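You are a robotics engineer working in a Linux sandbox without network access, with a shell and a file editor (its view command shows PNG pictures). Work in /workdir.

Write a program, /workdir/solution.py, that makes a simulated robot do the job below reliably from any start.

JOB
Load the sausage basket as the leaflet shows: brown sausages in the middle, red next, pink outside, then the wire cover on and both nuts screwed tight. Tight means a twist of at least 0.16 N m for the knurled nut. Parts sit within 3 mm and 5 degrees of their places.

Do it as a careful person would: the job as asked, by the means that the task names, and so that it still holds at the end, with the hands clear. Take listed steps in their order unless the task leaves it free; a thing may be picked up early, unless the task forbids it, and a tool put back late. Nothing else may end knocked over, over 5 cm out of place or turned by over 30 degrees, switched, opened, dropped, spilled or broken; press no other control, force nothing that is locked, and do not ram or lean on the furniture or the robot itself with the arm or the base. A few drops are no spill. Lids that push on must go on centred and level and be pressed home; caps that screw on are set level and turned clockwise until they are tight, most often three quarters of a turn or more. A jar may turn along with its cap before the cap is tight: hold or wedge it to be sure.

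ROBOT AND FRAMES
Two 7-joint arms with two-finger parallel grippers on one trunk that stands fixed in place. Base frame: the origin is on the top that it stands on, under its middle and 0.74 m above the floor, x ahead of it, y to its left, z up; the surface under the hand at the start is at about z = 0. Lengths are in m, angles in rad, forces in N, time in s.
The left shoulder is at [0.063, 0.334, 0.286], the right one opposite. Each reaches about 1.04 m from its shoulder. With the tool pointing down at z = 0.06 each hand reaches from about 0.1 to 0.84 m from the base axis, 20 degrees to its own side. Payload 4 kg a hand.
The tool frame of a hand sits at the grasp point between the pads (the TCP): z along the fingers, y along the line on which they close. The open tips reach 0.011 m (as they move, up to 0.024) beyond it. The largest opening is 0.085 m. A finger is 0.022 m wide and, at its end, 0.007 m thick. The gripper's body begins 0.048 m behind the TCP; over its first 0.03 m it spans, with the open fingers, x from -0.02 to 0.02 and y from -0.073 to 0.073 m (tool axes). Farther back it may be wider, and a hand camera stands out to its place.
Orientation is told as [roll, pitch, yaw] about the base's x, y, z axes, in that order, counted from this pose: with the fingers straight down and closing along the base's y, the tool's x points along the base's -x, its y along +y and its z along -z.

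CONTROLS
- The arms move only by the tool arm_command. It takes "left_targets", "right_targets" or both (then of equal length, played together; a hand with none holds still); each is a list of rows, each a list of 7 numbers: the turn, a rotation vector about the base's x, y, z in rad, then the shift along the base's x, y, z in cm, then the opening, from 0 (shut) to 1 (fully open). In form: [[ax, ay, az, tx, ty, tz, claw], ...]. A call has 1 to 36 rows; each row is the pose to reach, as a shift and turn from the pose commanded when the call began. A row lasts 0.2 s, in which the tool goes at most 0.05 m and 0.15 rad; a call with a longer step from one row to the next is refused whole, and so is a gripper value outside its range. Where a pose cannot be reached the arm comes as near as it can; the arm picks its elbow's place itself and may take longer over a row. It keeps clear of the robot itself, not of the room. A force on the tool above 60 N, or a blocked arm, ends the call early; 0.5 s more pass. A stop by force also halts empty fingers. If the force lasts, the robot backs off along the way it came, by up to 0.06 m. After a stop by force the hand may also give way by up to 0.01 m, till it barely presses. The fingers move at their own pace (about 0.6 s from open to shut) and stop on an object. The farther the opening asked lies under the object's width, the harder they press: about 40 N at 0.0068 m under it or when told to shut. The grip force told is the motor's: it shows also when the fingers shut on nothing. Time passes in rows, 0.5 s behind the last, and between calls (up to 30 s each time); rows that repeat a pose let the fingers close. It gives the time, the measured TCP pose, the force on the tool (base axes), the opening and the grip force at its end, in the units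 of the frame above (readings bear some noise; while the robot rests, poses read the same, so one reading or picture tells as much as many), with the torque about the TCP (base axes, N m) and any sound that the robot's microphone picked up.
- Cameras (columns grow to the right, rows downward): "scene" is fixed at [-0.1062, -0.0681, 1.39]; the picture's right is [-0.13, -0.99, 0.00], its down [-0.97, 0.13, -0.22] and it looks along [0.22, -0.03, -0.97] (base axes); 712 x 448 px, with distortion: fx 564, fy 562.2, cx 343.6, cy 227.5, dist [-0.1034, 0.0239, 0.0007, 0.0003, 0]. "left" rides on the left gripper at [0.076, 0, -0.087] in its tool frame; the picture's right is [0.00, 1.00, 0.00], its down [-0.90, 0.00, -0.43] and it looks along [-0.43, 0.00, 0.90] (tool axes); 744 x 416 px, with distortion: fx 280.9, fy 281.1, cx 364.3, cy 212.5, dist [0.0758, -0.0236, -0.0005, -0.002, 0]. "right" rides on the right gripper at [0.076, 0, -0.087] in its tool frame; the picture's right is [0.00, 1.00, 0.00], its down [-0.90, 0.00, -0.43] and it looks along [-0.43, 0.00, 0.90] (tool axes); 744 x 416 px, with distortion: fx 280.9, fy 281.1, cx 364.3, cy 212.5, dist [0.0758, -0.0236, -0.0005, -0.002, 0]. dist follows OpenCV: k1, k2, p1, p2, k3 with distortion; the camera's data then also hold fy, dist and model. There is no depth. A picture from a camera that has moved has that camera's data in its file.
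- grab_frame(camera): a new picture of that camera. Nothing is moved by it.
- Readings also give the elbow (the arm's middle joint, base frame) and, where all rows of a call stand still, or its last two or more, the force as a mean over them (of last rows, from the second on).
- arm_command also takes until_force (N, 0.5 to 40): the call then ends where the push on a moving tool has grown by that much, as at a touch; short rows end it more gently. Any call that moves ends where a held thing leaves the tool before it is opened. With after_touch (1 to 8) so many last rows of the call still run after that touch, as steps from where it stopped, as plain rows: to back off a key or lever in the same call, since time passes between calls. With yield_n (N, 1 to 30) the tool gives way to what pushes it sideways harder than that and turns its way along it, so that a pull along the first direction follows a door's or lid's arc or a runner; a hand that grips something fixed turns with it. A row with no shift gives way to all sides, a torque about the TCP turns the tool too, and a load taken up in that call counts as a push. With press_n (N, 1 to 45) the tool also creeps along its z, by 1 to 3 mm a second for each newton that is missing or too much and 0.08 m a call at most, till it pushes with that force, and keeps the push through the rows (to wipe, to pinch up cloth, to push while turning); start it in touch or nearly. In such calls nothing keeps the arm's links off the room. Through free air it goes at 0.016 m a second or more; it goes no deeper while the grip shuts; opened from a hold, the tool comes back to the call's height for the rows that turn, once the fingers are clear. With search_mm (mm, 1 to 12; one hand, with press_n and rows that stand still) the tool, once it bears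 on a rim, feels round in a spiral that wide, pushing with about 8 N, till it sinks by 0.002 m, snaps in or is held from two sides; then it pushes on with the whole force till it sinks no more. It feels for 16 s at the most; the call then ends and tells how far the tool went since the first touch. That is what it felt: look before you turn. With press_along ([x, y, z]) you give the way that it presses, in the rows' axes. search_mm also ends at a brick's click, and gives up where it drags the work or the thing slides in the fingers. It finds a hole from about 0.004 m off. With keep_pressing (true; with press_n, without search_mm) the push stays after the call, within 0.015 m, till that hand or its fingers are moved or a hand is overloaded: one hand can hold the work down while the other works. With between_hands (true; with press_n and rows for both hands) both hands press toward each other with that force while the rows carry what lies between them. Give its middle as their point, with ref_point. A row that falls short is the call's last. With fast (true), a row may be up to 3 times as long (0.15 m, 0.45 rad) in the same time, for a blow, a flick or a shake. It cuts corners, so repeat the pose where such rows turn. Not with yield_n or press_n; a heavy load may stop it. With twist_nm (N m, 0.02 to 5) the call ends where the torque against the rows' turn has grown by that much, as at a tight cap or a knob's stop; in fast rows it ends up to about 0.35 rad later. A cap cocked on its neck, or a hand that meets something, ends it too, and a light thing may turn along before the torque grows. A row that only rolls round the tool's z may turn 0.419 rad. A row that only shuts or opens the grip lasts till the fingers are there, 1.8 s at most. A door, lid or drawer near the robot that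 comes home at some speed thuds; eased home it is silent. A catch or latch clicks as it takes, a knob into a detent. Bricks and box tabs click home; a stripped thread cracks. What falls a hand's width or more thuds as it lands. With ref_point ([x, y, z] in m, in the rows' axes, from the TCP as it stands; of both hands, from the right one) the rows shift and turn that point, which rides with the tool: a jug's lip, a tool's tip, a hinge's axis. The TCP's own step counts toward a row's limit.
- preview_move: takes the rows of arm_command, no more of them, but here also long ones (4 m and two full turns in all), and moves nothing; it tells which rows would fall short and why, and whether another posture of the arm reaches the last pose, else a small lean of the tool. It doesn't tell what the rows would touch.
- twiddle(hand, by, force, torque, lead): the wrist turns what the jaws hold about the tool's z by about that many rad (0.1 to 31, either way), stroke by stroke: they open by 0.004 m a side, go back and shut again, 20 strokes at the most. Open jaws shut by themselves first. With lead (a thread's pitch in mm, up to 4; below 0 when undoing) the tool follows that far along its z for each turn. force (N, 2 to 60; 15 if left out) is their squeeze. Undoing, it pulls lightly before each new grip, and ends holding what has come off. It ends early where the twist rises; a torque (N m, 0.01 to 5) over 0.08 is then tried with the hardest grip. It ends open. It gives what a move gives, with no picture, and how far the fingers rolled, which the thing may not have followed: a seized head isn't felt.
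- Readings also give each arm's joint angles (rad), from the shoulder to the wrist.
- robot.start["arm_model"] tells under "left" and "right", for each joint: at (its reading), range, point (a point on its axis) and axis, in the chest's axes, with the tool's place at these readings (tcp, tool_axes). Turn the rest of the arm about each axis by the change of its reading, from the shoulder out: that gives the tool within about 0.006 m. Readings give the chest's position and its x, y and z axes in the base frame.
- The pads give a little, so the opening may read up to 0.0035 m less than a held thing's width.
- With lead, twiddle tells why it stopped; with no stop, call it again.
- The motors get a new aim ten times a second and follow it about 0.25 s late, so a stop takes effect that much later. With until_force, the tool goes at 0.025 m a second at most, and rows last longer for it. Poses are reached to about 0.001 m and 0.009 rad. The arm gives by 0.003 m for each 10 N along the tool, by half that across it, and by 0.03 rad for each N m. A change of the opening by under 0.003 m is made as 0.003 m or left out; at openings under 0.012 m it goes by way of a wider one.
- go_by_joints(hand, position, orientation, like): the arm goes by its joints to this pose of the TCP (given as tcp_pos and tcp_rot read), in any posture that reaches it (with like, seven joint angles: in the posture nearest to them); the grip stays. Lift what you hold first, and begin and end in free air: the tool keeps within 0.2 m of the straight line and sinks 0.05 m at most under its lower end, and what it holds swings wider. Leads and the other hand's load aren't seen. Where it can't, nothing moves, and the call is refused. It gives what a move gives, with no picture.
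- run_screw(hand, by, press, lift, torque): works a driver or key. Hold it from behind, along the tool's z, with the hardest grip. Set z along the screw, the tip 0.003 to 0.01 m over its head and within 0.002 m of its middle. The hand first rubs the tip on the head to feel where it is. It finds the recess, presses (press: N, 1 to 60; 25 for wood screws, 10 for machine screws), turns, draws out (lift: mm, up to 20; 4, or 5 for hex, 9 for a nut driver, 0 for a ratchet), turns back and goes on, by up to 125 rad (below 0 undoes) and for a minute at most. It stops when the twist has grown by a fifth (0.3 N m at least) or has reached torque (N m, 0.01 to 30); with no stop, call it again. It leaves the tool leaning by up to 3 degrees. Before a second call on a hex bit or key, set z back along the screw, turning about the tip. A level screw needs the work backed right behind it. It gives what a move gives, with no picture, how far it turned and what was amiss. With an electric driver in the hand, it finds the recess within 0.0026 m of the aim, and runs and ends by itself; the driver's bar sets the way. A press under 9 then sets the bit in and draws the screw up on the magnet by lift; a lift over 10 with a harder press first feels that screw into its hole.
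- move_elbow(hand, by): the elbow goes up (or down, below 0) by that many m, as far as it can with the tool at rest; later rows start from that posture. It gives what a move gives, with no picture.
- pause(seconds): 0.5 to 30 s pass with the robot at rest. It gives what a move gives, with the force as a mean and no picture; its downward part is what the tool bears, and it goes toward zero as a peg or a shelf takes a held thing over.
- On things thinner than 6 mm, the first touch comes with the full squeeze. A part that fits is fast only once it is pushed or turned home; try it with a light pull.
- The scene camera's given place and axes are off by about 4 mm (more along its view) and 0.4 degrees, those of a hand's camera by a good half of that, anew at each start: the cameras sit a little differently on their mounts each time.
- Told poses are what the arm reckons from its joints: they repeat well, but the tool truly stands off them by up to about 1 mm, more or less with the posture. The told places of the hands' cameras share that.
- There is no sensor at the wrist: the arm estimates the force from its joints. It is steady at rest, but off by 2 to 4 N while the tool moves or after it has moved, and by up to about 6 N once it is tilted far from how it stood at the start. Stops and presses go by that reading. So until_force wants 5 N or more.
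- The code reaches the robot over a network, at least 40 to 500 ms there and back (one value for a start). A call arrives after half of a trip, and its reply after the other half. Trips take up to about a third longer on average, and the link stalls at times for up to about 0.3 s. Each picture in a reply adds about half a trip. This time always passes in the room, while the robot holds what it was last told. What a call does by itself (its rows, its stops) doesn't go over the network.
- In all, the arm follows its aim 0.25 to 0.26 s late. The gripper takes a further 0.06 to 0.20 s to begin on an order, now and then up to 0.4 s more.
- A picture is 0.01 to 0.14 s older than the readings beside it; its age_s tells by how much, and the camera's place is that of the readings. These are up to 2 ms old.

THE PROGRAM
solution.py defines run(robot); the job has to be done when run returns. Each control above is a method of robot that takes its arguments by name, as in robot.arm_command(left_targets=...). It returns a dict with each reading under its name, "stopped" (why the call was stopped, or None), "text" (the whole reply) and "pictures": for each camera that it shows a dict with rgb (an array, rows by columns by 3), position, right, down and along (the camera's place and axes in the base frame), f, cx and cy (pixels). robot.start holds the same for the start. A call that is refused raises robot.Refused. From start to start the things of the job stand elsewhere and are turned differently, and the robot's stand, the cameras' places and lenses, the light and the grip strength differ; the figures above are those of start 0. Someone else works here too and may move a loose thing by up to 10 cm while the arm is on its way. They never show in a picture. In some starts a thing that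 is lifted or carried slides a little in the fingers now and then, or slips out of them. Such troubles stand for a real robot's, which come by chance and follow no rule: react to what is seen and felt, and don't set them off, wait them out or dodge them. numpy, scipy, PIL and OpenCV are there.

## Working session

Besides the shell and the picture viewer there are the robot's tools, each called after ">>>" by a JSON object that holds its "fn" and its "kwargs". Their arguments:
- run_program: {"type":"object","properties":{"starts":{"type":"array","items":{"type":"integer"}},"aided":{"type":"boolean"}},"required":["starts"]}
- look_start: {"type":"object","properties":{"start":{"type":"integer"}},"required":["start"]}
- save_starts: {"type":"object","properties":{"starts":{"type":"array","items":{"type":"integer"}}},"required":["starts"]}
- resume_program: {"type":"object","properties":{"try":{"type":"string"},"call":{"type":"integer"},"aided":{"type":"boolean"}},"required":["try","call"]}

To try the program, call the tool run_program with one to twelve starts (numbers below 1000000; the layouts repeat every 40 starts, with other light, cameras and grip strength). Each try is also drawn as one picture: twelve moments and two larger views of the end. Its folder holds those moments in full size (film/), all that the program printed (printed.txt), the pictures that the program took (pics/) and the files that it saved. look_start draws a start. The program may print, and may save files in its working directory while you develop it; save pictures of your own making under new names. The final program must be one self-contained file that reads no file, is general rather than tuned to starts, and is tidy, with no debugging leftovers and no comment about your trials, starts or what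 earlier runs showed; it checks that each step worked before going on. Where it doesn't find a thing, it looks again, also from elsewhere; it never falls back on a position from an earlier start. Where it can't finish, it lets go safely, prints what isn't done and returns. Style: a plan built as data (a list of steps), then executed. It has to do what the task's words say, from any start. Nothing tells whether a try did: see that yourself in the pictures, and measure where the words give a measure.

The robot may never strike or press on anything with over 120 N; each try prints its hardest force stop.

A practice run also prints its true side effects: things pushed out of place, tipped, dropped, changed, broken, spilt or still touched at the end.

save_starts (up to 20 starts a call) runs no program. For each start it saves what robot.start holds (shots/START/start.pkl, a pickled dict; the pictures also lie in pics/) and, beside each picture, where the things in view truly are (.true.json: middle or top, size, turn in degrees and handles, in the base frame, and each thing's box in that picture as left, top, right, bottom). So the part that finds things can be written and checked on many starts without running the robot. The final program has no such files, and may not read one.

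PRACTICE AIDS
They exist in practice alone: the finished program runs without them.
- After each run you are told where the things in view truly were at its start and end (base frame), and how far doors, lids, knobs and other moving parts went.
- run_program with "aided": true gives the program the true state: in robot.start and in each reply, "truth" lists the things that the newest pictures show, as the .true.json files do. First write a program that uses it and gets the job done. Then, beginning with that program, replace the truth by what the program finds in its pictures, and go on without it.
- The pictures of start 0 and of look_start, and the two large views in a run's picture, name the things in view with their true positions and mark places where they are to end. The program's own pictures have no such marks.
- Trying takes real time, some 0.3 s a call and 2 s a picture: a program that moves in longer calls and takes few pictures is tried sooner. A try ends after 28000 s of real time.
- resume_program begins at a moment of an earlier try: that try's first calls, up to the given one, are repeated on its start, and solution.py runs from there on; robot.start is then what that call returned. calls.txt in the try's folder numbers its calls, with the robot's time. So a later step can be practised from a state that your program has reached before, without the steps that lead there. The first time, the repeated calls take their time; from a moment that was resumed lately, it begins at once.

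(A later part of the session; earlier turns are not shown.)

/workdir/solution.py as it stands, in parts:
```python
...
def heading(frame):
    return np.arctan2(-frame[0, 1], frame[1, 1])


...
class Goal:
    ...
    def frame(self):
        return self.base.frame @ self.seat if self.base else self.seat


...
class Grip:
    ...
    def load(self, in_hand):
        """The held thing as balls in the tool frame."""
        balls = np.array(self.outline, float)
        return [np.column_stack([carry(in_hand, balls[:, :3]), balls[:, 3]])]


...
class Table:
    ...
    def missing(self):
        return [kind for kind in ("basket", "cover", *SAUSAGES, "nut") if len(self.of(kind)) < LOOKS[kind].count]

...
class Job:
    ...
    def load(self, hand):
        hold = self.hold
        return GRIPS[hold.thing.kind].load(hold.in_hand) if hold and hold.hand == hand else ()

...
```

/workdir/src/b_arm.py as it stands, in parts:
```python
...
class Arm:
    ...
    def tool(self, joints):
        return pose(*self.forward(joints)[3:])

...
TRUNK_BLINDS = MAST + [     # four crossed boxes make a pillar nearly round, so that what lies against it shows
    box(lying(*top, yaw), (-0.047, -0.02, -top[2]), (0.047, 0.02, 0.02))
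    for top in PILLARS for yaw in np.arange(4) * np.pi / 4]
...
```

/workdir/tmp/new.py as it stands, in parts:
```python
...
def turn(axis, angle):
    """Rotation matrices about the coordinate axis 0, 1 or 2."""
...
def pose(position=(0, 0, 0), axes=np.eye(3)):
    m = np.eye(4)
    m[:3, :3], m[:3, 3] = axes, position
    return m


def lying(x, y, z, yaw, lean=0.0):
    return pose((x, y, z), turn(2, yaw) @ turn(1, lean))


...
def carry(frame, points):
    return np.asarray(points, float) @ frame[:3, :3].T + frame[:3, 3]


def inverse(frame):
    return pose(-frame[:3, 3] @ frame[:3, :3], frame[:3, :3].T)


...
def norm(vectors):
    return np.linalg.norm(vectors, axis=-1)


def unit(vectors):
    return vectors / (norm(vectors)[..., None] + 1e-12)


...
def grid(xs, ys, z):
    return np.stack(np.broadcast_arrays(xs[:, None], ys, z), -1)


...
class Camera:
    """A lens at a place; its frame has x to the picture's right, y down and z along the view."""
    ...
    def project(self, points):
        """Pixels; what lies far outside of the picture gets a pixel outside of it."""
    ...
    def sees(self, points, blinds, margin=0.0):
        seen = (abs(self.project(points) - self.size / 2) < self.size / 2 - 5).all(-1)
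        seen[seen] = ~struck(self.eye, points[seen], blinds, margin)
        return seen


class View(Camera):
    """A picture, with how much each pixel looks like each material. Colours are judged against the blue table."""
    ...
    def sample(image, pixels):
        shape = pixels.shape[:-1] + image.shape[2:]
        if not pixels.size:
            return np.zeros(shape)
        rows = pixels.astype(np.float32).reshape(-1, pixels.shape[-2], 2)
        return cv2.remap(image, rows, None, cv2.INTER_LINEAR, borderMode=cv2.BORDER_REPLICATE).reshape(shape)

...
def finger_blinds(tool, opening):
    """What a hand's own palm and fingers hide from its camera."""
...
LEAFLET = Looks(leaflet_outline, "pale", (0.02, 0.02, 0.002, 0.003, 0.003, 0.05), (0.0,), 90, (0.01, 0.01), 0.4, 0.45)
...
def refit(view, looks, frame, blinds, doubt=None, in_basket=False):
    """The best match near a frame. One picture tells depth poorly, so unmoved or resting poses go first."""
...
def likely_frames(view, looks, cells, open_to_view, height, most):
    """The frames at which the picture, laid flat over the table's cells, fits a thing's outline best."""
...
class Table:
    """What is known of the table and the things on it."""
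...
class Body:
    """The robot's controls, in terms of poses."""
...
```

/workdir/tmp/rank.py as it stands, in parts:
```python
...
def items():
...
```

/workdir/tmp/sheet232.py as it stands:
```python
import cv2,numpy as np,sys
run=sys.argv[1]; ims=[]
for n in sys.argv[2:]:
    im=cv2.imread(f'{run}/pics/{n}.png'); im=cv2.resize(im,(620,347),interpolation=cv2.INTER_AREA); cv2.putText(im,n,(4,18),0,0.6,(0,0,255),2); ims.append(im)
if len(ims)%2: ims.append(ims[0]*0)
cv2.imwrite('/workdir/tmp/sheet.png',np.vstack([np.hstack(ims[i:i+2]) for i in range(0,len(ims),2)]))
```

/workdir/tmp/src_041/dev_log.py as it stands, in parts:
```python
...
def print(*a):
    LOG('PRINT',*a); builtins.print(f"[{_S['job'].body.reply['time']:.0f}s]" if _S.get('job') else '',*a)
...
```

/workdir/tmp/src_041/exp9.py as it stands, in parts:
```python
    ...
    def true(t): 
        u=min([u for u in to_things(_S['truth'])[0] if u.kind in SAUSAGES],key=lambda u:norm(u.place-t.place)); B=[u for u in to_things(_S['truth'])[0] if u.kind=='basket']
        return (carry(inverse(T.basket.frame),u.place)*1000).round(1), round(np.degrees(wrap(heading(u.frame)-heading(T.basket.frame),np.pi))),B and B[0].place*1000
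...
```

```bash
cd /workdir; ls tools; cat tools/lib.py; cat runs/049_start235/pics/007_right.json | head -60; cat src/dev_log.py
```

```text
col.py
data.py
endstate.py
fence.py
geo.py
grid.py
job.py
lib.py
mock.py
mont.py
plan.py
reach.py
replay.py
tab.py
truthworld.py
import sys,os,time; sys.path.insert(0,'/workdir/tools')
for _f in os.environ.get('SRC','a_head b_arm c_things d_view e_table dev_truth').split(): exec(compile(open(f'/workdir/src/{_f}.py').read(),_f,'exec'))
from data import *
np.set_printoptions(precision=2,suppress=True,linewidth=200)
def tool_of(r,h=None):
    h=h or r['camera']; return pose(r['reply'][h+'_tcp_pos'],Rotation.from_euler('xyz',r['reply'][h+'_tcp_rot']).as_matrix()@DOWN)
def draw(view,im,outline,frame,blinds=(),s=1,org=(0,0),col=(0,255,0)):
    line=outline(carry(inverse(frame),view.eye)); P=carry(frame,line[:,0]); seen=view.sees(P,blinds,0.001); uv=view.project(P)
    for p,k in zip(uv,seen):
        if p[0]>-50: cv2.circle(im,tuple(np.round(((p-org+0.5)*s-0.5)*16).astype(int).tolist()),14,col if k else (255,0,255),-1,cv2.LINE_AA,4)
def zoom(rgb,x0,y0,w,h,s,g=0.75):
    im=cv2.copyMakeBorder(rgb,300,300,300,300,cv2.BORDER_CONSTANT)[y0+300:y0+h+300,x0+300:x0+w+300]
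    return cv2.resize((255*(im/255.)**g).astype(np.uint8),None,fx=s,fy=s,interpolation=cv2.INTER_CUBIC)
def sheet(ims,cols,f='/workdir/tmp/g.png'):
    while len(ims)%cols: ims.append(np.zeros_like(ims[0]))
    cv2.imwrite(f,np.vstack([np.hstack(ims[i:i+cols]) for i in range(0,len(ims),cols)])[...,::-1])
def delta(a,b):
    d=inverse(a)@b; return np.r_[d[:3,3]*1000,np.degrees(Rotation.from_matrix(d[:3,:3]).as_rotvec())]
def resid(view,outline,material,frame,blinds=(),R=4):
    """per point: place, way out, offset of the nearest clear edge in mm, strength"""
    line=outline(carry(inverse(frame),view.eye)); seen=view.sees(carry(frame,line[:,0]),blinds,0.001); places,along,out=np.moveaxis(line[seen],1,0)
    if not seen.any(): return np.zeros((0,3,3)),np.zeros(0),np.zeros(0),np.zeros((0,3)),np.zeros(0,int)
    pixels=view.project(carry(frame,places)); flows=np.stack([view.project(carry(frame,places+1e-5*a))-pixels for a in np.eye(3)],-1)/1e-5
    n=unit(np.einsum("nij,nj->ni",flows,along)@[[0,1],[-1,0]]); n*=np.sign(np.einsum("ni,nij,nj->n",n,flows,out))[:,None]; g=np.einsum("ni,nij->nj",n,flows)
    o=np.arange(-2*R-6,2*R+7)/2; e=view.edges(material,pixels[:,None]+o[:,None]*n[:,None],4); k=(e*np.exp(-.5*(o/R*1.5)**2)).argmax(1); w=e*(abs(o-o[k][:,None])<=1)
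    return line[seen],(w@o)/(w.sum(1)+1e-9)/norm(g)*1000,e[np.arange(len(k)),k],unit(g),np.nonzero(seen)[0]
def calib(n):
    st=pickle.load(open(f'/workdir/shots/{n}/start.pkl','rb')) if n<40 else None; out={}
    for h in HANDS:
        v=View(st['pictures'][h]); T=tool_of(dict(reply=st),h); loc=inverse(v.frame)@T; line=pad_outline(st[h+'_opening'])
        L=np.stack([carry(loc,line[:,0]),line[:,1]@loc[:3,:3].T,line[:,2]@loc[:3,:3].T],1)
        m=max([match(v,lambda e:L,None,moved(v.frame,np.r_[dx,dy,0,0,0,0]),[.004]*3+[.004]*3,[],0.005) for dx in(0,.003,-.003) for dy in(0,.003,-.003)],key=lambda m:m.agreement)
        out[h]=(inverse(m.frame@loc)@v.frame,inverse(m.frame)@v.frame)
    return out
LOOK={'basket':(basket_outline,'dark',[.008,.008,.002,.006,.006,.05]),'cover':(cover_outline,'pale',[.008,.008,.002,.01,.01,.05]),'nut':(nut_outline,'brass',[.008,.008,.002,.01,.01,1e-4])}
LOOK.update({k:(sausage_outline,k,[.008,.008,.005,1e-4,.1,.15]) for k in SAUSAGES})
def scenes(runs=RUNS,which=0):
    for run in runs:
        M=calib(int(run.split('start')[1])%40)
        for r in looks(run):
            h=r['camera']
            if h=='scene': continue
            T=tool_of(r); v=View(r['picture'],T@M[h][0] if which==0 else Camera(r['picture']).frame@M[h][1])
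            bl=finger_blinds(T,r['reply'][h+'_opening'])+TRUNK+[s for a in HANDS for s in ARMS[a].solids(np.array(r['reply'][a+'_joint angles']))[:2 if a==h else 5]]
            things=to_things(r['truth'])[0]
            for t in things:
                t.held=bool(r['held']) and r['held'][1]==t.kind and norm(carry(t.frame,GRIPS[t.kind].middle*Z)-carry(T,0.02*Z))<0.03
                t.bl=bl+[s for u in things if u is not t for s in u.blinds()]+(t.solids()[1:] if t.kind=='cover' else [])
            r['run']=run; yield r,v,T,things
def recs(run):
    """the looks of a recorded run: (record, view, tool, true things)"""
    R=pickle.load(open(f'/workdir/runs/{run}/rec.pkl','rb')); st=R[0][2]; reply=st; n=0
    M={h:true_mount(st['pictures'][h],tool_of(dict(reply=st),h),st[h+'_opening']) for h in HANDS}
    for name,k,rep in R[1:]:
        if isinstance(rep,str): continue
        if name!='grab_frame': reply=rep; continue
        n+=1; h=k['camera']
        if h=='scene': continue
        r=dict(camera=h,reply=reply,picture=rep['pictures'][h],truth=rep.get('truth',[]),name=f'{run}:{n}',i=n,run=run)
        r['bl']=finger_blinds(tool_of(r),reply[h+'_opening'])+TRUNK+[s for a in HANDS for s in ARMS[a].solids(np.array(reply[a+'_joint angles']))[:2 if a==h else 5]]
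        r['view']=lambda r=r,h=h:View(r['picture'],tool_of(r)@M[h]); yield r
{"position": [0.243, -0.3456, 0.3939], "right": [-0.5021, 0.8648, -0.0005], "down": [0.8587, 0.4986, 0.1187], "along": [0.1029, 0.0591, -0.993], "f": 280.9, "cx": 364.3, "cy": 212.5, "fy": 281.1, "dist": [0.0758, -0.0236, -0.0005, -0.002, 0], "model": "radial", "age_s": 0.025}
import pickle,time,builtins
np.set_printoptions(precision=1,suppress=True,linewidth=220)
def LOG(*a):
    open('log.txt','a').write(' '.join(str(round(float(x),4) if isinstance(x,(float,np.floating)) else x) for x in a)+'\n')
def print(*a):
    LOG('PRINT',*a); builtins.print(f"[{_S['job'].body.reply['time']:.0f}s]" if _S.get('job') else '',*a)
_S=dict(n=0,truth=[],rec=[])
class _Robot:
    def __init__(s,r):
        if len(r.start.get('pictures',{}))<3:
            st=dict(r.pause(seconds=0.5)); fr=[r.grab_frame(camera=c) for c in ('left','right','scene')]; st['pictures']={c:p for f in fr for c,p in f['pictures'].items()}; st['truth']=fr[2].get('truth',[]); r.start=st
        s.r=r; s.start=r.start; s.Refused=r.Refused; _S['truth']=r.start.get('truth',[]); _S['rec'].append(('start',None,{k:v for k,v in r.start.items()}))
    def __getattr__(s,name):
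        def f(**k):
            try: rep=getattr(s.r,name)(**k)
            except s.Refused as e: _S['rec'].append((name,k,str(e))); raise
            keep=dict(rep)
            if name=='grab_frame':
                _S['truth']=rep.get('truth',[]); _S['n']+=1
            else: keep.pop('pictures',None); keep.pop('truth',None)
            _S['rec'].append((name,k,keep)); 
            if rep.get('stopped'): LOG('   stop',name,rep['stopped'][:70])
            return rep
        return f
def _err(t,truth):
    c=[u for u in truth if u.kind==t.kind or u.kind in SAUSAGES and t.kind in SAUSAGES]
    u=min(c,key=lambda u:norm(u.place-t.place),default=None)
    if u is None or norm(u.place-t.place)>0.03: return f'{t.kind}?'
    e=(t.place-u.place)*1000; a=np.degrees(wrap(heading(t.frame)-heading(u.frame),np.pi))
    return f"{t.kind[:2]}{'*' if t.held else ''}{'' if u.kind==t.kind else '!='+u.kind}({e[0]:.1f},{e[1]:.1f},{e[2]:.1f}"+('' if t.kind=='nut' else f',{a:.1f}°')+')'
def _wrap(cls,name,after=None,before=None):
    f=getattr(cls,name)
    def g(self,*a,**k):
        if before: before(self,*a,**k)
        r=f(self,*a,**k)
        if after: after(self,r,*a,**k)
        return r
    setattr(cls,name,g)
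def _look(job,r,hand,reply=None,inspection=False):
    _S['job']=job; truth=to_things(_S['truth'])[0]; eye=job.body.tool(hand)[:3,3]
    near=[t for t in job.table.things if t.seen and (t.kind in('basket','cover') or norm(t.place-eye)<0.2 and norm((t.place-eye)[:2])<0.07) or t.held]
    LOG(f"  look{_S['n']} {hand[0]} t{job.body.reply['time']:.0f} z{eye[2]:.2f} miss{job.table.missing()}",*([_err(t,truth) for t in near] if truth else [t.kind[:2] for t in near]))
    if truth and job.hold:
        u=min(truth,key=lambda u:norm(u.place-job.hold.thing.place)); _S['ih']=carry(inverse(job.body.tool(hand)),u.place)*1000
        if norm(_S['ih']-_S['ih0'])>2.2: LOG('  SLID',_S['ih']-_S['ih0'],'tilt',u.tilt)
_wrap(Job,'look',_look)
_wrap(Table,'lose',before=lambda T,t:LOG('  LOSE',t.kind,t.place*1000))
_wrap(Job,'take',lambda j,r,hand,reach:LOG('take',hand,reach.target.kind,'open',j.body.opening(hand),'F',j.body.reply[hand+'_grip_force'],'cost',round(reach.cost,1),'pitch',round(-reach.tool[0,2],2)))
_wrap(Job,'take',lambda j,r,hand,reach:_S.update(ih0=j.hold.in_hand[:3,3]*1000))
_wrap(Job,'relay',before=lambda j,things,goals:print('relay',things[0].kind))
_wrap(Job,'roll_clear',before=lambda j,t:print('roll',t.kind,(t.place*1000).round()))
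_wrap(Job,'set_down',before=lambda j,*a:print('set_down',j.hold.thing.kind))
_wrap(Body,'lower',lambda b,r,hand,tool,force:LOG('  lower short',round(r*1000,1)))
_wrap(Job,'start_thread',lambda j,r:LOG('  thread',r))
def _insp(j,r,plan):
    B=j.table.basket; LOG('inspect',*[f"{t.kind[:2]}{carry(inverse(B.frame),t.place)*1000}" +'P'*int(t.placed) for t in j.table.riders() if t not in j.table.pinned()])
_wrap(Job,'inspect',_insp)
_rh=refit_held
def refit_held(view,looks,frame,blinds):
    m=_rh(view,looks,frame,blinds); d=inverse(frame)@m.frame; LOG('  held a',round(m.agreement,2),'s',round(m.share,2),d[:3,3]*1000,round(np.degrees(d[0,2]),1)); return m
_wd=Job.withdraw
_wrap(Job,'withdraw',before=lambda j,hand,grip:LOG('withdraw',[(round(t.turned/6.283,2),t.tight) for t in j.table.of('nut') if t.turned]))
_run=run
def run(robot):
    t0=time.process_time()
    try: _run(_Robot(robot))
    finally:
        pickle.dump(_S['rec'],open('rec.pkl','wb')); print('looks',_S['n'],'cpu',round(time.process_time()-t0))
```

>>> {"fn": "save_starts", "kwargs": {"starts": [235]}}

```text
shots/235: start.pkl, pics/000_scene.true.json, pics/000_right.true.json, pics/000_left.true.json
```

```bash
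cd /workdir; python tmp/sheet232.py runs/049_start235 000_scene 000_left 000_right 007_right 013_right 014_scene; cat tools/replay.py | head -50
```

```text
"""replays a recorded run through the program and pickles the job at the n-th printed trouble that holds a text: replay.py run text [n]"""
import sys,pickle,types,builtins
sys.path.insert(0,'/workdir/tmp')
open('/workdir/tmp/prog.py','w').write(''.join(open(f'/workdir/src/{f}.py').read() for f in 'a_head b_arm c_things d_view e_table f_body g_job'.split()))
import prog
run,text,n=sys.argv[1],sys.argv[2],int(sys.argv[3]) if len(sys.argv)>3 else 1
R=pickle.load(open(f'/workdir/runs/{run}/rec.pkl','rb'))
class Fake:
    class Refused(Exception): pass
    start=R[0][2]; i=0
    def __getattr__(s,name):
        def f(**k):
            Fake.i+=1; nm,kk,rep=R[Fake.i]; assert nm==name,(Fake.i,nm,name)
            if isinstance(rep,str): raise s.Refused(rep)
            return rep
        return f
jobs=[]; init=prog.Job.__init__
def keep(s,r): jobs.append(s); init(s,r)
prog.Job.__init__=keep
def pr(*a):
    global n
    builtins.print(Fake.i,*a); n-=text in str(a[0])
    if n==0:
        j=jobs[0]; j.robot=j.body.robot=types.SimpleNamespace(start=R[0][2]); j.step=None; j.tries.clear(); pickle.dump(j,open(f'/workdir/tmp/job_{run}.pkl','wb')); sys.exit()
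prog.print=pr
prog.run(Fake())
```

View /workdir/tmp/sheet.png

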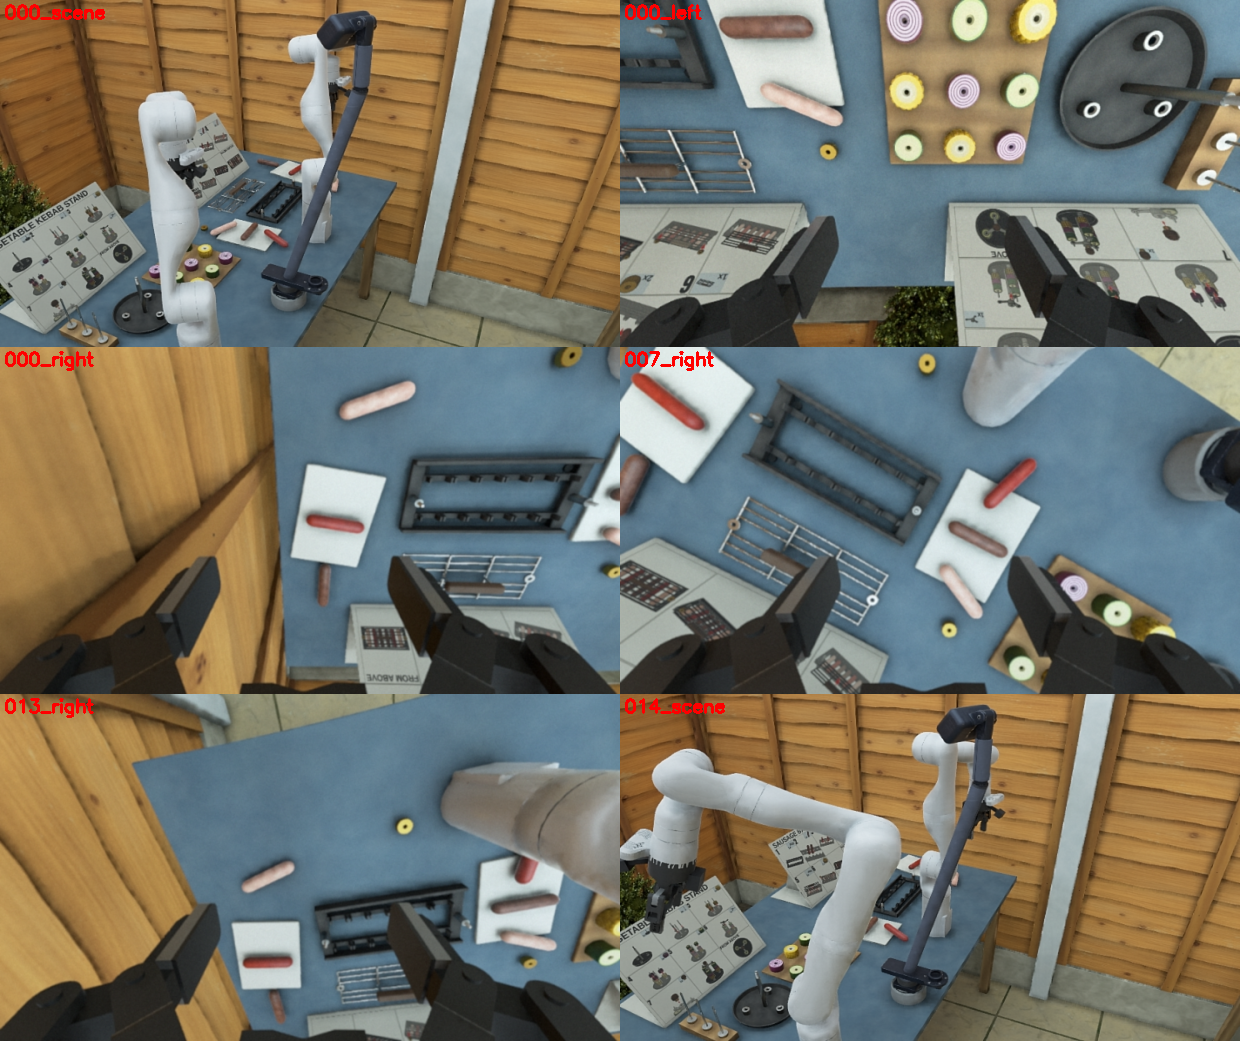

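```bash
cd /workdir; export OMP_NUM_THREADS=1; cat > tmp/r235.py <<'E'
import sys,pickle,json,types,cv2,numpy as np
sys.path.insert(0,'/workdir'); 
exec(open(sys.argv[1] if len(sys.argv)>1 else '/workdir/solution.py').read())
np.set_printoptions(precision=3,suppress=True,linewidth=200)
st=pickle.load(open('/workdir/shots/235/start.pkl','rb'))
print({k:v for k,v in st['pictures']['scene'].items() if k!='rgb'})
job=Job(types.SimpleNamespace(start=st))
T=job.table
def show():
    print('edge',T.edge,'leaflet',None if T.leaflet.frame is None else (T.leaflet.frame[:3,3],np.degrees(heading(T.leaflet.frame)),T.leaflet.doubt),T.missing())
    for t in T.things: print('  ',t.kind,t.place)
show()
E
python tmp/r235.py; python tmp/r235.py final_041.py; python -c "
import json
for x in json.load(open('shots/235/pics/000_scene.true.json')): print(x)" | cut -c1-250 | grep -i leaf
```

```text
{'position': array([-0.437,  0.885,  1.062]), 'right': array([-0.909, -0.417,  0.   ]), 'down': array([-0.216,  0.47 , -0.856]), 'along': array([ 0.357, -0.778, -0.517]), 'f': 564.0, 'cx': 343.6, 'cy': 227.5, 'fy': 562.2, 'dist': array([-0.103,  0.024,  0.001,  0.   ,  0.   ]), 'model': 'radial', 'age_s': 0.036}
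edge -0.8300000000000078 leaflet None ['cover', 'brown', 'red']
   brown [ 0.263 -0.236  0.019]
   pink [ 0.351 -0.215  0.019]
   nut [ 0.419 -0.196  0.008]
   basket [ 0.268 -0.47   0.001]
   red [ 0.314 -0.726  0.019]
   pink [ 0.124 -0.678  0.011]
   nut [ 0.076 -0.435  0.008]
{'position': array([-0.437,  0.885,  1.062]), 'right': array([-0.909, -0.417,  0.   ]), 'down': array([-0.216,  0.47 , -0.856]), 'along': array([ 0.357, -0.778, -0.517]), 'f': 564.0, 'cx': 343.6, 'cy': 227.5, 'fy': 562.2, 'dist': array([-0.103,  0.024,  0.001,  0.   ,  0.   ]), 'model': 'radial', 'age_s': 0.036}
edge -0.8300000000000078 leaflet None ['cover', 'brown', 'red']
   brown [ 0.263 -0.236  0.019]
   pink [ 0.351 -0.215  0.019]
   nut [ 0.419 -0.196  0.008]
   basket [ 0.268 -0.47   0.001]
   red [ 0.314 -0.726  0.019]
   pink [ 0.124 -0.678  0.011]
   nut [ 0.076 -0.435  0.008]
```

```bash
cd /workdir; export OMP_NUM_THREADS=1; cat > tmp/r235b.py <<'E'
exec(open('/workdir/tmp/r235.py').read())
import glob
def load(f):
    p=json.load(open(f[:-4]+'.json')); p={k:(np.array(v) if isinstance(v,list) else v) for k,v in p.items()}; p['rgb']=cv2.imread(f)[...,::-1].copy(); return p
mount=inverse(Body(job.robot).tool('left'))@Camera(st['pictures']['left']).frame
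for f in sorted(glob.glob('/workdir/runs/049_start235/pics/*.png'))[:12]+sorted(glob.glob('/workdir/runs/049_start235/pics/*.png'))[-30:]:
    p=load(f); v=View(p); sc='scene' in f
    bl=TRUNK_BLINDS+([] if sc else finger_blinds(v.frame@inverse(mount),0.04))
    near=(norm(T.cells-v.eye)<(2 if sc else .62))&(unit(v.eye-T.cells)[...,2]>0.45)
    o=near&v.sees(T.cells+0.015*Z,bl)
    S=likely_frames(v,LEAFLET,T.cells,o,0.0,12)
    S2=[s for s in S if s[0,0]>0.9 and s[0,3]>0.38 and s[1,3]<T.edge+0.65]
    M=[refit(v,LEAFLET,s,bl) for s in S2]
    print(f[-13:],o.sum(),len(S),[(m.frame[:2,3],round(np.degrees(heading(m.frame))),round(m.agreement,2),round(m.share,2),round(m.doubt,4)) for m in M])
E
python tmp/r235b.py; grep -h leaflet shots/35/pics/*.true.json | head -3 | cut -c1-300; ls runs | grep -E "start(35|75|115|155|195)$"
```

```text
{'position': array([-0.437,  0.885,  1.062]), 'right': array([-0.909, -0.417,  0.   ]), 'down': array([-0.216,  0.47 , -0.856]), 'along': array([ 0.357, -0.778, -0.517]), 'f': 564.0, 'cx': 343.6, 'cy': 227.5, 'fy': 562.2, 'dist': array([-0.103,  0.024,  0.001,  0.   ,  0.   ]), 'model': 'radial', 'age_s': 0.036}
edge -0.8300000000000078 leaflet None ['cover', 'brown', 'red']
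   brown [ 0.263 -0.236  0.019]
   pink [ 0.351 -0.215  0.019]
   nut [ 0.419 -0.196  0.008]
   basket [ 0.268 -0.47   0.001]
   red [ 0.314 -0.726  0.019]
   pink [ 0.124 -0.678  0.011]
   nut [ 0.076 -0.435  0.008]
/000_left.png 1944 12 [(array([ 0.521, -0.472]), 0, np.float64(0.49), np.float64(0.38), np.float64(0.003)), (array([ 0.52 , -0.278]), 0, np.float64(0.16), np.float64(0.66), np.float64(0.0023)), (array([ 0.521, -0.431]), 0, np.float64(0.45), np.float64(0.42), np.float64(0.0028)), (array([ 0.521, -0.393]), 0, np.float64(0.45), np.float64(0.4), np.float64(0.0028)), (array([ 0.521, -0.355]), 0, np.float64(0.71), np.float64(0.4), np.float64(0.0201))]
000_right.png 2137 12 [(array([ 0.386, -0.608]), 0, np.float64(0.21), np.float64(0.77), np.float64(0.0024)), (array([ 0.387, -0.473]), -1, np.float64(0.31), np.float64(0.51), np.float64(0.0038)), (array([ 0.389, -0.36 ]), -1, np.float64(0.36), np.float64(0.47), np.float64(0.0032))]
000_scene.png 3708 12 [(array([ 0.529, -0.285]), 0, np.float64(0.18), np.float64(1.0), np.float64(0.0079))]
007_right.png 3321 12 [(array([ 0.518, -0.474]), 0, np.float64(0.69), np.float64(0.31), np.float64(0.0025)), (array([ 0.517, -0.683]), 0, np.float64(0.5), np.float64(0.38), np.float64(0.0029)), (array([ 0.517, -0.658]), 0, np.float64(0.75), np.float64(0.27), np.float64(0.0201)), (array([ 0.518, -0.635]), 0, np.float64(0.72), np.float64(0.28), np.float64(0.0201)), (array([ 0.518, -0.53 ]), 0, np.float64(0.73), np.float64(0.28), np.float64(0.0201)), (array([ 0.518, -0.568]), 0, np.float64(0.75), np.float64(0.27), np.float64(0.0201)), (array([ 0.518, -0.588]), 0, np.float64(0.72), np.float64(0.28), np.float64(0.0201))]
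013_right.png 2277 12 [(array([ 0.376, -0.559]), -10, np.float64(0.31), np.float64(0.19), np.float64(0.0038))]
014_scene.png 3708 12 []
/022_left.png 1319 12 []
024_scene.png 3708 12 []
032_right.png 2200 12 [(array([ 0.396, -0.375]), -1, np.float64(0.56), np.float64(0.46), np.float64(0.0016)), (array([ 0.394, -0.526]), -1, np.float64(0.24), np.float64(0.6), np.float64(0.0014)), (array([ 0.395, -0.44 ]), -1, np.float64(0.26), np.float64(0.53), np.float64(0.0015))]
033_scene.png 3708 11 []
035_right.png 2491 3 [(array([ 0.523, -0.471]), 0, np.float64(0.52), np.float64(0.6), np.float64(0.0021)), (array([ 0.523, -0.609]), 0, np.float64(0.23), np.float64(0.68), np.float64(0.0019)), (array([ 0.594, -0.473]), 5, np.float64(0.3), np.float64(0.54), np.float64(0.0023))]
038_right.png 660 0 []
733_right.png 2654 12 []
736_right.png 2079 12 []
/741_left.png 2210 12 [(array([ 0.54 , -0.446]), 4, np.float64(0.97), np.float64(0.36), np.float64(0.0024)), (array([ 0.531, -0.302]), 4, np.float64(0.63), np.float64(0.35), np.float64(0.0028)), (array([ 0.535, -0.358]), 4, np.float64(0.4), np.float64(0.42), np.float64(0.0023)), (array([ 0.538, -0.405]), 4, np.float64(0.37), np.float64(0.42), np.float64(0.0024)), (array([ 0.536, -0.375]), 4, np.float64(0.33), np.float64(0.45), np.float64(0.0023))]
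746_right.png 1975 4 [(array([ 0.534, -0.45 ]), 4, np.float64(0.94), np.float64(0.75), np.float64(0.002)), (array([ 0.573, -0.422]), 6, np.float64(0.43), np.float64(0.69), np.float64(0.0021)), (array([ 0.577, -0.456]), 7, np.float64(0.16), np.float64(0.69), np.float64(0.0019))]
749_right.png 2597 12 []
752_right.png 1885 12 []
755_right.png 3038 12 [(array([ 0.533, -0.452]), 4, np.float64(0.87), np.float64(0.52), np.float64(0.0023)), (array([ 0.536, -0.497]), 4, np.float64(0.27), np.float64(0.51), np.float64(0.0022)), (array([ 0.519, -0.246]), 4, np.float64(0.74), np.float64(0.23), np.float64(0.0029))]
758_right.png 2272 12 []
/763_left.png 2007 12 []
769_right.png 1083 5 []
771_right.png 1703 12 []
773_right.png 1311 12 []
775_right.png 1985 12 []
778_right.png 2849 12 [(array([ 0.528, -0.37 ]), 4, np.float64(0.98), np.float64(0.32), np.float64(0.0201)), (array([ 0.535, -0.476]), 4, np.float64(0.98), np.float64(0.32), np.float64(0.0201)), (array([ 0.532, -0.44 ]), 4, np.float64(0.99), np.float64(0.32), np.float64(0.0201)), (array([ 0.539, -0.537]), 4, np.float64(0.7), np.float64(0.29), np.float64(0.0031))]
/784_left.png 1441 12 []
790_right.png 1938 4 [(array([ 0.536, -0.449]), 4, np.float64(0.9), np.float64(0.56), np.float64(0.0021)), (array([ 0.537, -0.469]), 4, np.float64(0.39), np.float64(0.55), np.float64(0.0019))]
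792_right.png 2195 12 [(array([ 0.393, -0.55 ]), -1, np.float64(0.69), np.float64(0.25), np.float64(0.0029)), (array([ 0.395, -0.322]), -1, np.float64(0.27), np.float64(0.46), np.float64(0.0027)), (array([ 0.394, -0.403]), -1, np.float64(0.52), np.float64(0.38), np.float64(0.004)), (array([ 0.394, -0.467]), -1, np.float64(0.51), np.float64(0.32), np.float64(0.0035))]
794_right.png 1487 12 [(array([ 0.392, -0.617]), -1, np.float64(0.27), np.float64(0.47), np.float64(0.0016)), (array([ 0.395, -0.368]), -1, np.float64(0.57), np.float64(0.31), np.float64(0.0013))]
796_right.png 2704 12 []
799_right.png 2963 4 [(array([ 0.538, -0.445]), 4, np.float64(0.68), np.float64(0.69), np.float64(0.0023))]
/805_left.png 2560 2 [(array([ 0.539, -0.452]), 4, np.float64(0.97), np.float64(0.38), np.float64(0.0022)), (array([ 0.542, -0.498]), 4, np.float64(0.74), np.float64(0.43), np.float64(0.002))]
810_right.png 1757 8 [(array([ 0.537, -0.451]), 4, np.float64(0.78), np.float64(0.51), np.float64(0.0018)), (array([ 0.539, -0.485]), 4, np.float64(0.41), np.float64(0.51), np.float64(0.0017)), (array([ 0.631, -0.445]), 0, np.float64(0.42), np.float64(0.33), np.float64(0.0021))]
813_right.png 1052 12 []
817_right.png 1499 12 []
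819_right.png 3178 12 []
821_right.png 2861 6 [(array([ 0.536, -0.452]), 4, np.float64(0.99), np.float64(0.44), np.float64(0.0025)), (array([ 0.54 , -0.508]), 4, np.float64(0.27), np.float64(0.55), np.float64(0.0023))]
/827_left.png 1133 12 []
833_right.png 1624 12 []
837_right.png 2482 12 []
842_right.png 1601 12 [(array([ 0.604, -0.434]), -17, np.float64(0.24), np.float64(0.64), np.float64(0.0029)), (array([ 0.556, -0.536]), -19, np.float64(0.06), np.float64(0.56), np.float64(0.0016)), (array([ 0.568, -0.5  ]), -19, np.float64(0.09), np.float64(0.58), np.float64(0.0017)), (array([ 0.565, -0.463]), 9, np.float64(0.13), np.float64(0.33), np.float64(0.0018))]
{"time_s": 0.0, "things": [{"name": "sausage basket", "centre": [0.27, -0.471, 0.026], "size": [0.274, 0.126, 0.052], "yaw": -90.0, "tilt": 0, "foot_top_z": [0.0, 0.052]}, {"name": "pork sausage", "centre": [0.351, -0.215, 0.02], "size": [0.023, 0.106, 0.023], "yaw": -24.0, "tilt": 0, "foot_top_z": 
{"time_s": 0.0, "things": [{"name": "sausage basket", "centre": [0.27, -0.471, 0.026], "size": [0.274, 0.126, 0.052], "yaw": -90.0, "tilt": 0, "foot_top_z": [0.0, 0.052], "box": [404, 218, 585, 287]}, {"name": "pork sausage", "centre": [0.351, -0.215, 0.02], "size": [0.023, 0.106, 0.023], "yaw": -24
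{"time_s": 0.0, "things": [{"name": "sausage basket", "centre": [0.27, -0.471, 0.026], "size": [0.274, 0.126, 0.052], "yaw": -90.0, "tilt": 0, "foot_top_z": [0.0, 0.052], "box": [310, 183, 412, 287]}, {"name": "pork sausage", "centre": [0.351, -0.215, 0.02], "size": [0.023, 0.106, 0.023], "yaw": -24
037_start115
```

```bash
cd /workdir; export OMP_NUM_THREADS=1; cat src/dev_truth.py | head -40; ls shots | wc -l; ls runs | wc -l; ls runs | cut -d_ -f1 | uniq -c | tail -22 | tr '\n' ' '; python - <<'E'
import json,glob,collections
L=collections.defaultdict(set)
for f in glob.glob('/workdir/shots/*/pics/*.true.json'):
    n=int(f.split('/')[3])
    for t in json.load(open(f))['things']:
        if 'leaflet' in t['name']: L[n%40].add((tuple(t['centre']),t['yaw']))
for k in range(40): print(k,L[k])
E
```

```text
KIND={'beef sausage':'brown','chorizo sausage':'red','pork sausage':'pink','knurled nut':'nut','wire cover':'cover','sausage basket':'basket'}
def to_things(T):
    out=[];leaf=[]
    for t in T:
        k=KIND.get(t['name']); c=t['centre']; a=np.radians(t['yaw'])
        if t['name']=='leaflet': leaf.append(lying(c[0],c[1],0,a+np.pi/2)@lying(-0.095,0,0,0))
        if not k: continue
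        if k in('cover','basket'): f=lying(c[0],c[1],c[2]-t['size'][2]/2,a)
        elif k=='nut': f=lying(*c,0)
        else: f=lying(*c,a+np.pi/2)
        th=Thing(k,f); th.tilt=t['tilt']; out.append(th)
    return out,leaf
41
151
      6 028       2 029       3 030       6 031       1 032       1 033       1 034      10 035      10 036      12 037       1 038      12 039      12 040      12 041       1 042       1 043       1 044      12 045       1 046       1 047       1 048      12 049 0 {((0.607, -0.143, 0.133), -93.0)}
1 {((0.6, -0.126, 0.133), -88.0)}
2 {((0.541, -0.034, 0.133), -92.0)}
3 {((0.587, -0.046, 0.133), -90.0)}
4 {((0.564, 0.255, 0.133), -90.0)}
5 {((0.604, -0.08, 0.133), -89.0)}
6 {((0.614, -0.044, 0.133), -91.0)}
7 {((0.606, 0.041, 0.133), -91.0)}
8 {((0.562, -0.296, 0.133), -89.0)}
9 set()
10 {((0.613, -0.09, 0.133), -89.0)}
11 {((0.579, -0.191, 0.133), -90.0)}
12 {((0.614, -0.07, 0.133), -90.0)}
13 set()
14 {((0.603, -0.015, 0.133), -90.0)}
15 set()
16 {((0.597, -0.07, 0.133), -85.0)}
17 {((0.603, -0.008, 0.133), -92.0)}
18 {((0.599, -0.028, 0.133), -86.0)}
19 {((0.615, -0.374, 0.133), -89.0)}
20 {((0.617, -0.06, 0.133), -90.0)}
21 {((0.601, -0.074, 0.133), -88.0)}
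22 {((0.555, -0.091, 0.133), -88.0)}
23 {((0.614, -0.27, 0.133), -90.0)}
24 {((0.606, -0.073, 0.133), -89.0)}
25 {((0.601, -0.576, 0.133), -89.0)}
26 {((0.614, -0.088, 0.133), -90.0)}
27 {((0.607, -0.273, 0.133), -88.0)}
28 {((0.614, -0.07, 0.133), -90.0)}
29 {((0.614, 0.205, 0.133), -90.0)}
30 {((0.588, -0.483, 0.133), -88.0)}
31 {((0.564, -0.02, 0.133), -90.0)}
32 {((0.61, -0.083, 0.133), -91.0)}
33 {((0.598, -0.18, 0.133), -88.0)}
34 {((0.579, -0.037, 0.133), -90.0)}
35 {((0.614, 0.205, 0.133), -90.0)}
36 {((0.545, -0.258, 0.133), -91.0)}
37 {((0.587, -0.155, 0.133), -89.0)}
38 {((0.596, -0.075, 0.133), -86.0)}
39 {((0.593, -0.133, 0.133), -91.0)}
```

```bash
cd /workdir; export OMP_NUM_THREADS=1; cat > tmp/leafdata.py <<'E'
import sys,pickle,json,types,cv2,glob,os,numpy as np
exec(open('/workdir/tmp/new.py').read())
def load(f):
    p=json.load(open(f[:-4]+'.json')); p={k:(np.array(v) if isinstance(v,list) else v) for k,v in p.items()}; p['rgb']=cv2.imread(f)[...,::-1].copy(); return p
st=pickle.load(open('/workdir/shots/235/start.pkl','rb'))
mount=inverse(Body(types.SimpleNamespace(start=st)).tool('left'))@Camera(st['pictures']['left']).frame
runs=[r for r in sorted(glob.glob('/workdir/runs/*')) if os.path.exists(r+'/pics/000_scene.png') and int(os.path.basename(r)[:3])>=30][int(sys.argv[1])::2]
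out=[]
for run in runs:
    T=Table(View(load(run+'/pics/000_scene.png')))
    F=sorted(glob.glob(run+'/pics/*.png'),key=lambda f:int(os.path.basename(f).split('_')[0]))[:14]
    for i,f in enumerate(F):
        v=View(load(f)); sc='scene' in f
        bl=TRUNK_BLINDS+([] if sc else finger_blinds(v.frame@inverse(mount),0.085 if i<8 else 0.04))
        near=(norm(T.cells-v.eye)<(2 if sc else .62))&(unit(v.eye-T.cells)[...,2]>0.45)
        o=near&v.sees(T.cells+0.015*Z,bl)
        for s in likely_frames(v,LEAFLET,T.cells,o,0.0,12):
            if not(s[0,0]>0.9 and s[0,3]>0.38 and s[1,3]<T.edge+0.65): continue
            m=refit(v,LEAFLET,s,bl)
            if m.agreement<0.35: continue
            face=carry(m.frame@pose(axes=turn(1,np.pi/6)),grid(np.linspace(0.01,0.12,12),np.linspace(-0.2,0.2,41),0.0)[...,::-1]*(0,1,1)+0)
            g=np.stack(np.broadcast_arrays(0.0,np.linspace(-0.2,0.2,41)[None],np.linspace(0.01,0.12,12)[:,None]),-1)
            face=carry(m.frame@pose(axes=turn(1,np.pi/6)),g); seen=v.sees(face,bl,0.003)
            blue=v.sample(v.materials['table'],v.project(face))[seen]
            out.append(dict(run=run,f=f,i=i,frame=m.frame,a=m.agreement,s=m.share,d=m.doubt,n=seen.mean(),blue=blue.mean() if len(blue) else np.nan,edge=T.edge))
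pickle.dump(out,open(f'/workdir/tmp/leaf{sys.argv[1]}.pkl','wb'))
E
time (python tmp/leafdata.py 0 & python tmp/leafdata.py 1; wait)
```

```text
Still running in the background as job /tmp/bash_jobs.1000/7e7e4dae2dd1 (pid 13297).
```

```bash
cd /workdir; export OMP_NUM_THREADS=1; cat /tmp/bash_jobs.1000/7e7e4dae2dd1/stderr | tail -5; cat > tmp/leafan.py <<'E'
import pickle,json,glob,collections,numpy as np,os
exec(open('/workdir/tmp/new.py').read())
D=pickle.load(open('/workdir/tmp/leaf0.pkl','rb'))+pickle.load(open('/workdir/tmp/leaf1.pkl','rb'))
for d in D: d['L']=int(d['run'].split('start')[1])%40
TR={}
for f in glob.glob('/workdir/shots/*/pics/*.true.json'):
    n=int(f.split('/')[3])%40
    for t in json.load(open(f))['things']:
        if 'leaflet' in t['name']:
            e=[d['edge'] for d in D if d['L']==n]
            if e and t['centre'][1]<np.median(e)+0.65: TR[n]=lying(*t['centre'][:2],0,np.radians(t['yaw'])+np.pi/2)@lying(-0.095,0,0,0)
for n in range(40):
    if n not in TR:
        c=[d for d in D if d['L']==n and d['d']<0.01 and d['s']>0.4 and d['blue']<0.1]
        if c: TR[n]=max(c,key=lambda d:d['a'])['frame']; print('consensus',n,TR[n][:2,3],max(d['a'] for d in c))
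for d in D:
    e=inverse(TR[d['L']])@d['frame']; d['e']=np.r_[e[:2,3],heading(e)]
    d['ok']=abs(e[0,3])<0.012 and abs(e[1,3])<0.015 and abs(heading(e))<0.04
    d['half']=abs(e[0,3])<0.015 and abs(heading(e))<0.05 and not d['ok']
acc=[d for d in D if d['a']>0.45 and d['s']>0.4 and d['d']<0.02]
print(len(D),len(acc),sum(d['ok'] for d in acc),sum(d['half'] for d in acc))
for name,S in (('ok',[d for d in acc if d['ok']]),('half',[d for d in acc if d['half']]),('bad',[d for d in acc if not d['ok'] and not d['half']])):
    print(name,len(S))
    for k in 'asdn': print('  ',k,np.percentile([d[k] for d in S],[0,2,10,50,90,98,100]).round(3))
    print('   blue',np.nanpercentile([d['blue'] for d in S],[0,2,10,50,90,98,100]).round(3))
E
python tmp/leafan.py
```

```text
real	10m41.509s
user	20m9.595s
sys	0m42.533s
consensus 4 [ 0.45653414 -0.4244438 ] 0.8771220101909196
consensus 9 [ 0.49576763 -0.28963586] 0.9620869298927095
consensus 13 [ 0.51976433 -0.47537603] 0.9842115092969796
consensus 15 [ 0.51109779 -0.37781349] 0.968103448253107
consensus 29 [ 0.50434204 -0.38950088] 0.9653022784157514
consensus 35 [ 0.51296817 -0.47262839] 0.8977729271795647
1263 456 381 58
ok 381
   a [0.45  0.497 0.591 0.858 0.962 0.979 1.   ]
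   s [0.407 0.407 0.454 0.741 1.    1.    1.   ]
   d [0.001 0.002 0.002 0.002 0.005 0.007 0.009]
   n [0.181 0.252 0.415 0.953 1.    1.    1.   ]
   blue [0.    0.    0.    0.    0.    0.    0.001]
half 58
   a [0.451 0.458 0.472 0.6   0.809 0.95  0.964]
   s [0.407 0.407 0.407 0.454 1.    1.    1.   ]
   d [0.001 0.001 0.002 0.003 0.007 0.008 0.008]
   n [0.248 0.251 0.321 0.611 1.    1.    1.   ]
   blue [0.    0.    0.    0.042 0.133 0.325 0.408]
bad 17
   a [0.473 0.474 0.479 0.51  0.72  0.9   0.968]
   s [0.426 0.432 0.45  0.88  1.    1.    1.   ]
   d [0.002 0.002 0.002 0.005 0.007 0.007 0.007]
   n [0.496 0.525 0.614 1.    1.    1.    1.   ]
   blue [0.    0.    0.    0.    0.564 0.729 0.766]
```

```bash
cd /workdir; export OMP_NUM_THREADS=1; cat >> tmp/leafan.py <<'E'
np.set_printoptions(precision=3,suppress=True)
for d in acc:
    if not d['ok'] and d['blue']<0.02: print('half' if d['half'] else 'BAD ',d['f'][14:],d['e'],*[round(float(d[k]),3) for k in ('a','s','d','n','blue')])
E
python tmp/leafan.py | tail -n +26
```

```text
half 030_start1/pics/014_left.png [ 0.002 -0.069 -0.011] 0.669 0.435 0.002 0.354 0.0
BAD  037_start82/pics/000_left.png [0.039 0.006 0.007] 0.485 0.62 0.002 0.846 0.0
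BAD  037_start82/pics/000_left.png [0.039 0.006 0.006] 0.476 0.63 0.002 0.846 0.0
BAD  039_start129/pics/000_scene.png [0.018 0.005 0.006] 0.675 1.0 0.005 1.0 0.0
BAD  039_start129/pics/014_scene.png [0.018 0.005 0.005] 0.754 1.0 0.005 1.0 0.0
half 040_start143/pics/000_scene.png [-0.013  0.003  0.002] 0.861 1.0 0.007 1.0 0.0
BAD  040_start143/pics/000_scene.png [ 0.06  -0.012  0.026] 0.493 0.88 0.007 1.0 0.0
half 040_start143/pics/016_scene.png [-0.013  0.003  0.002] 0.961 1.0 0.007 1.0 0.0
half 045_start222/pics/010_left.png [0.004 0.017 0.001] 0.752 0.407 0.003 0.498 0.0
half 045_start222/pics/010_left.png [ 0.004 -0.03   0.   ] 0.652 0.435 0.003 0.5 0.0
half 045_start224/pics/000_scene.png [-0.013  0.009 -0.004] 0.775 1.0 0.005 1.0 0.0
half 049_start234/pics/007_left.png [-0.001  0.021  0.005] 0.783 0.417 0.003 0.482 0.0
half 049_start236/pics/000_right.png [ 0.002  0.035 -0.001] 0.464 0.667 0.002 0.931 0.015
BAD  049_start240/pics/000_scene.png [ 0.069 -0.037  0.044] 0.48 0.898 0.007 1.0 0.0
half 049_start242/pics/007_left.png [-0.001  0.081 -0.005] 0.812 0.417 0.003 0.478 0.0
half 035_start56/pics/000_scene.png [ 0.015  0.004 -0.004] 0.76 1.0 0.005 1.0 0.0
BAD  036_start57/pics/000_right.png [ 0.071  0.041 -0.021] 0.639 0.5 0.003 0.703 0.0
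half 036_start67/pics/000_scene.png [ 0.013  0.002 -0.007] 0.643 1.0 0.005 1.0 0.0
BAD  037_start108/pics/000_scene.png [ 0.022  0.004 -0.001] 0.654 0.981 0.007 1.0 0.0
half 037_start108/pics/007_left.png [0.002 0.036 0.004] 0.692 0.435 0.003 0.337 0.0
half 037_start114/pics/000_scene.png [ 0.015 -0.015  0.001] 0.598 1.0 0.008 1.0 0.0
half 037_start114/pics/000_scene.png [ 0.015 -0.015  0.001] 0.596 1.0 0.008 1.0 0.0
half 037_start114/pics/010_scene.png [ 0.013 -0.012 -0.006] 0.475 1.0 0.008 1.0 0.0
half 039_start143/pics/000_scene.png [-0.013  0.003  0.002] 0.861 1.0 0.007 1.0 0.0
BAD  039_start143/pics/000_scene.png [ 0.06  -0.012  0.026] 0.493 0.88 0.007 1.0 0.0
half 039_start143/pics/014_scene.png [-0.013  0.003  0.002] 0.964 1.0 0.007 1.0 0.0
BAD  039_start143/pics/014_scene.png [ 0.06  -0.012  0.026] 0.473 0.88 0.007 1.0 0.0
half 040_start201/pics/011_right.png [ 0.002 -0.052 -0.004] 0.621 0.426 0.003 0.616 0.0
BAD  040_start207/pics/000_scene.png [ 0.016 -0.006  0.004] 0.559 1.0 0.006 1.0 0.0
BAD  040_start207/pics/000_right.png [ 0.063  0.044 -0.002] 0.697 0.5 0.003 0.587 0.0
half 040_start209/pics/037_left.png [ 0.004  0.111 -0.   ] 0.69 0.426 0.003 0.64 0.001
half 040_start209/pics/037_left.png [ 0.004  0.088 -0.   ] 0.633 0.444 0.003 0.685 0.0
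BAD  041_start211/pics/000_scene.png [-0.016  0.008 -0.002] 0.968 0.991 0.005 1.0 0.0
half 045_start233/pics/010_left.png [ 0.003  0.026 -0.004] 0.458 0.407 0.002 0.419 0.0
half 049_start239/pics/000_scene.png [ 0.013 -0.006  0.008] 0.877 1.0 0.005 1.0 0.0
half 049_start241/pics/006_left.png [ 0.001  0.081 -0.003] 0.808 0.407 0.003 0.467 0.001
half 049_start241/pics/017_left.png [ 0.002  0.045 -0.001] 0.459 0.444 0.003 0.512 0.0
```

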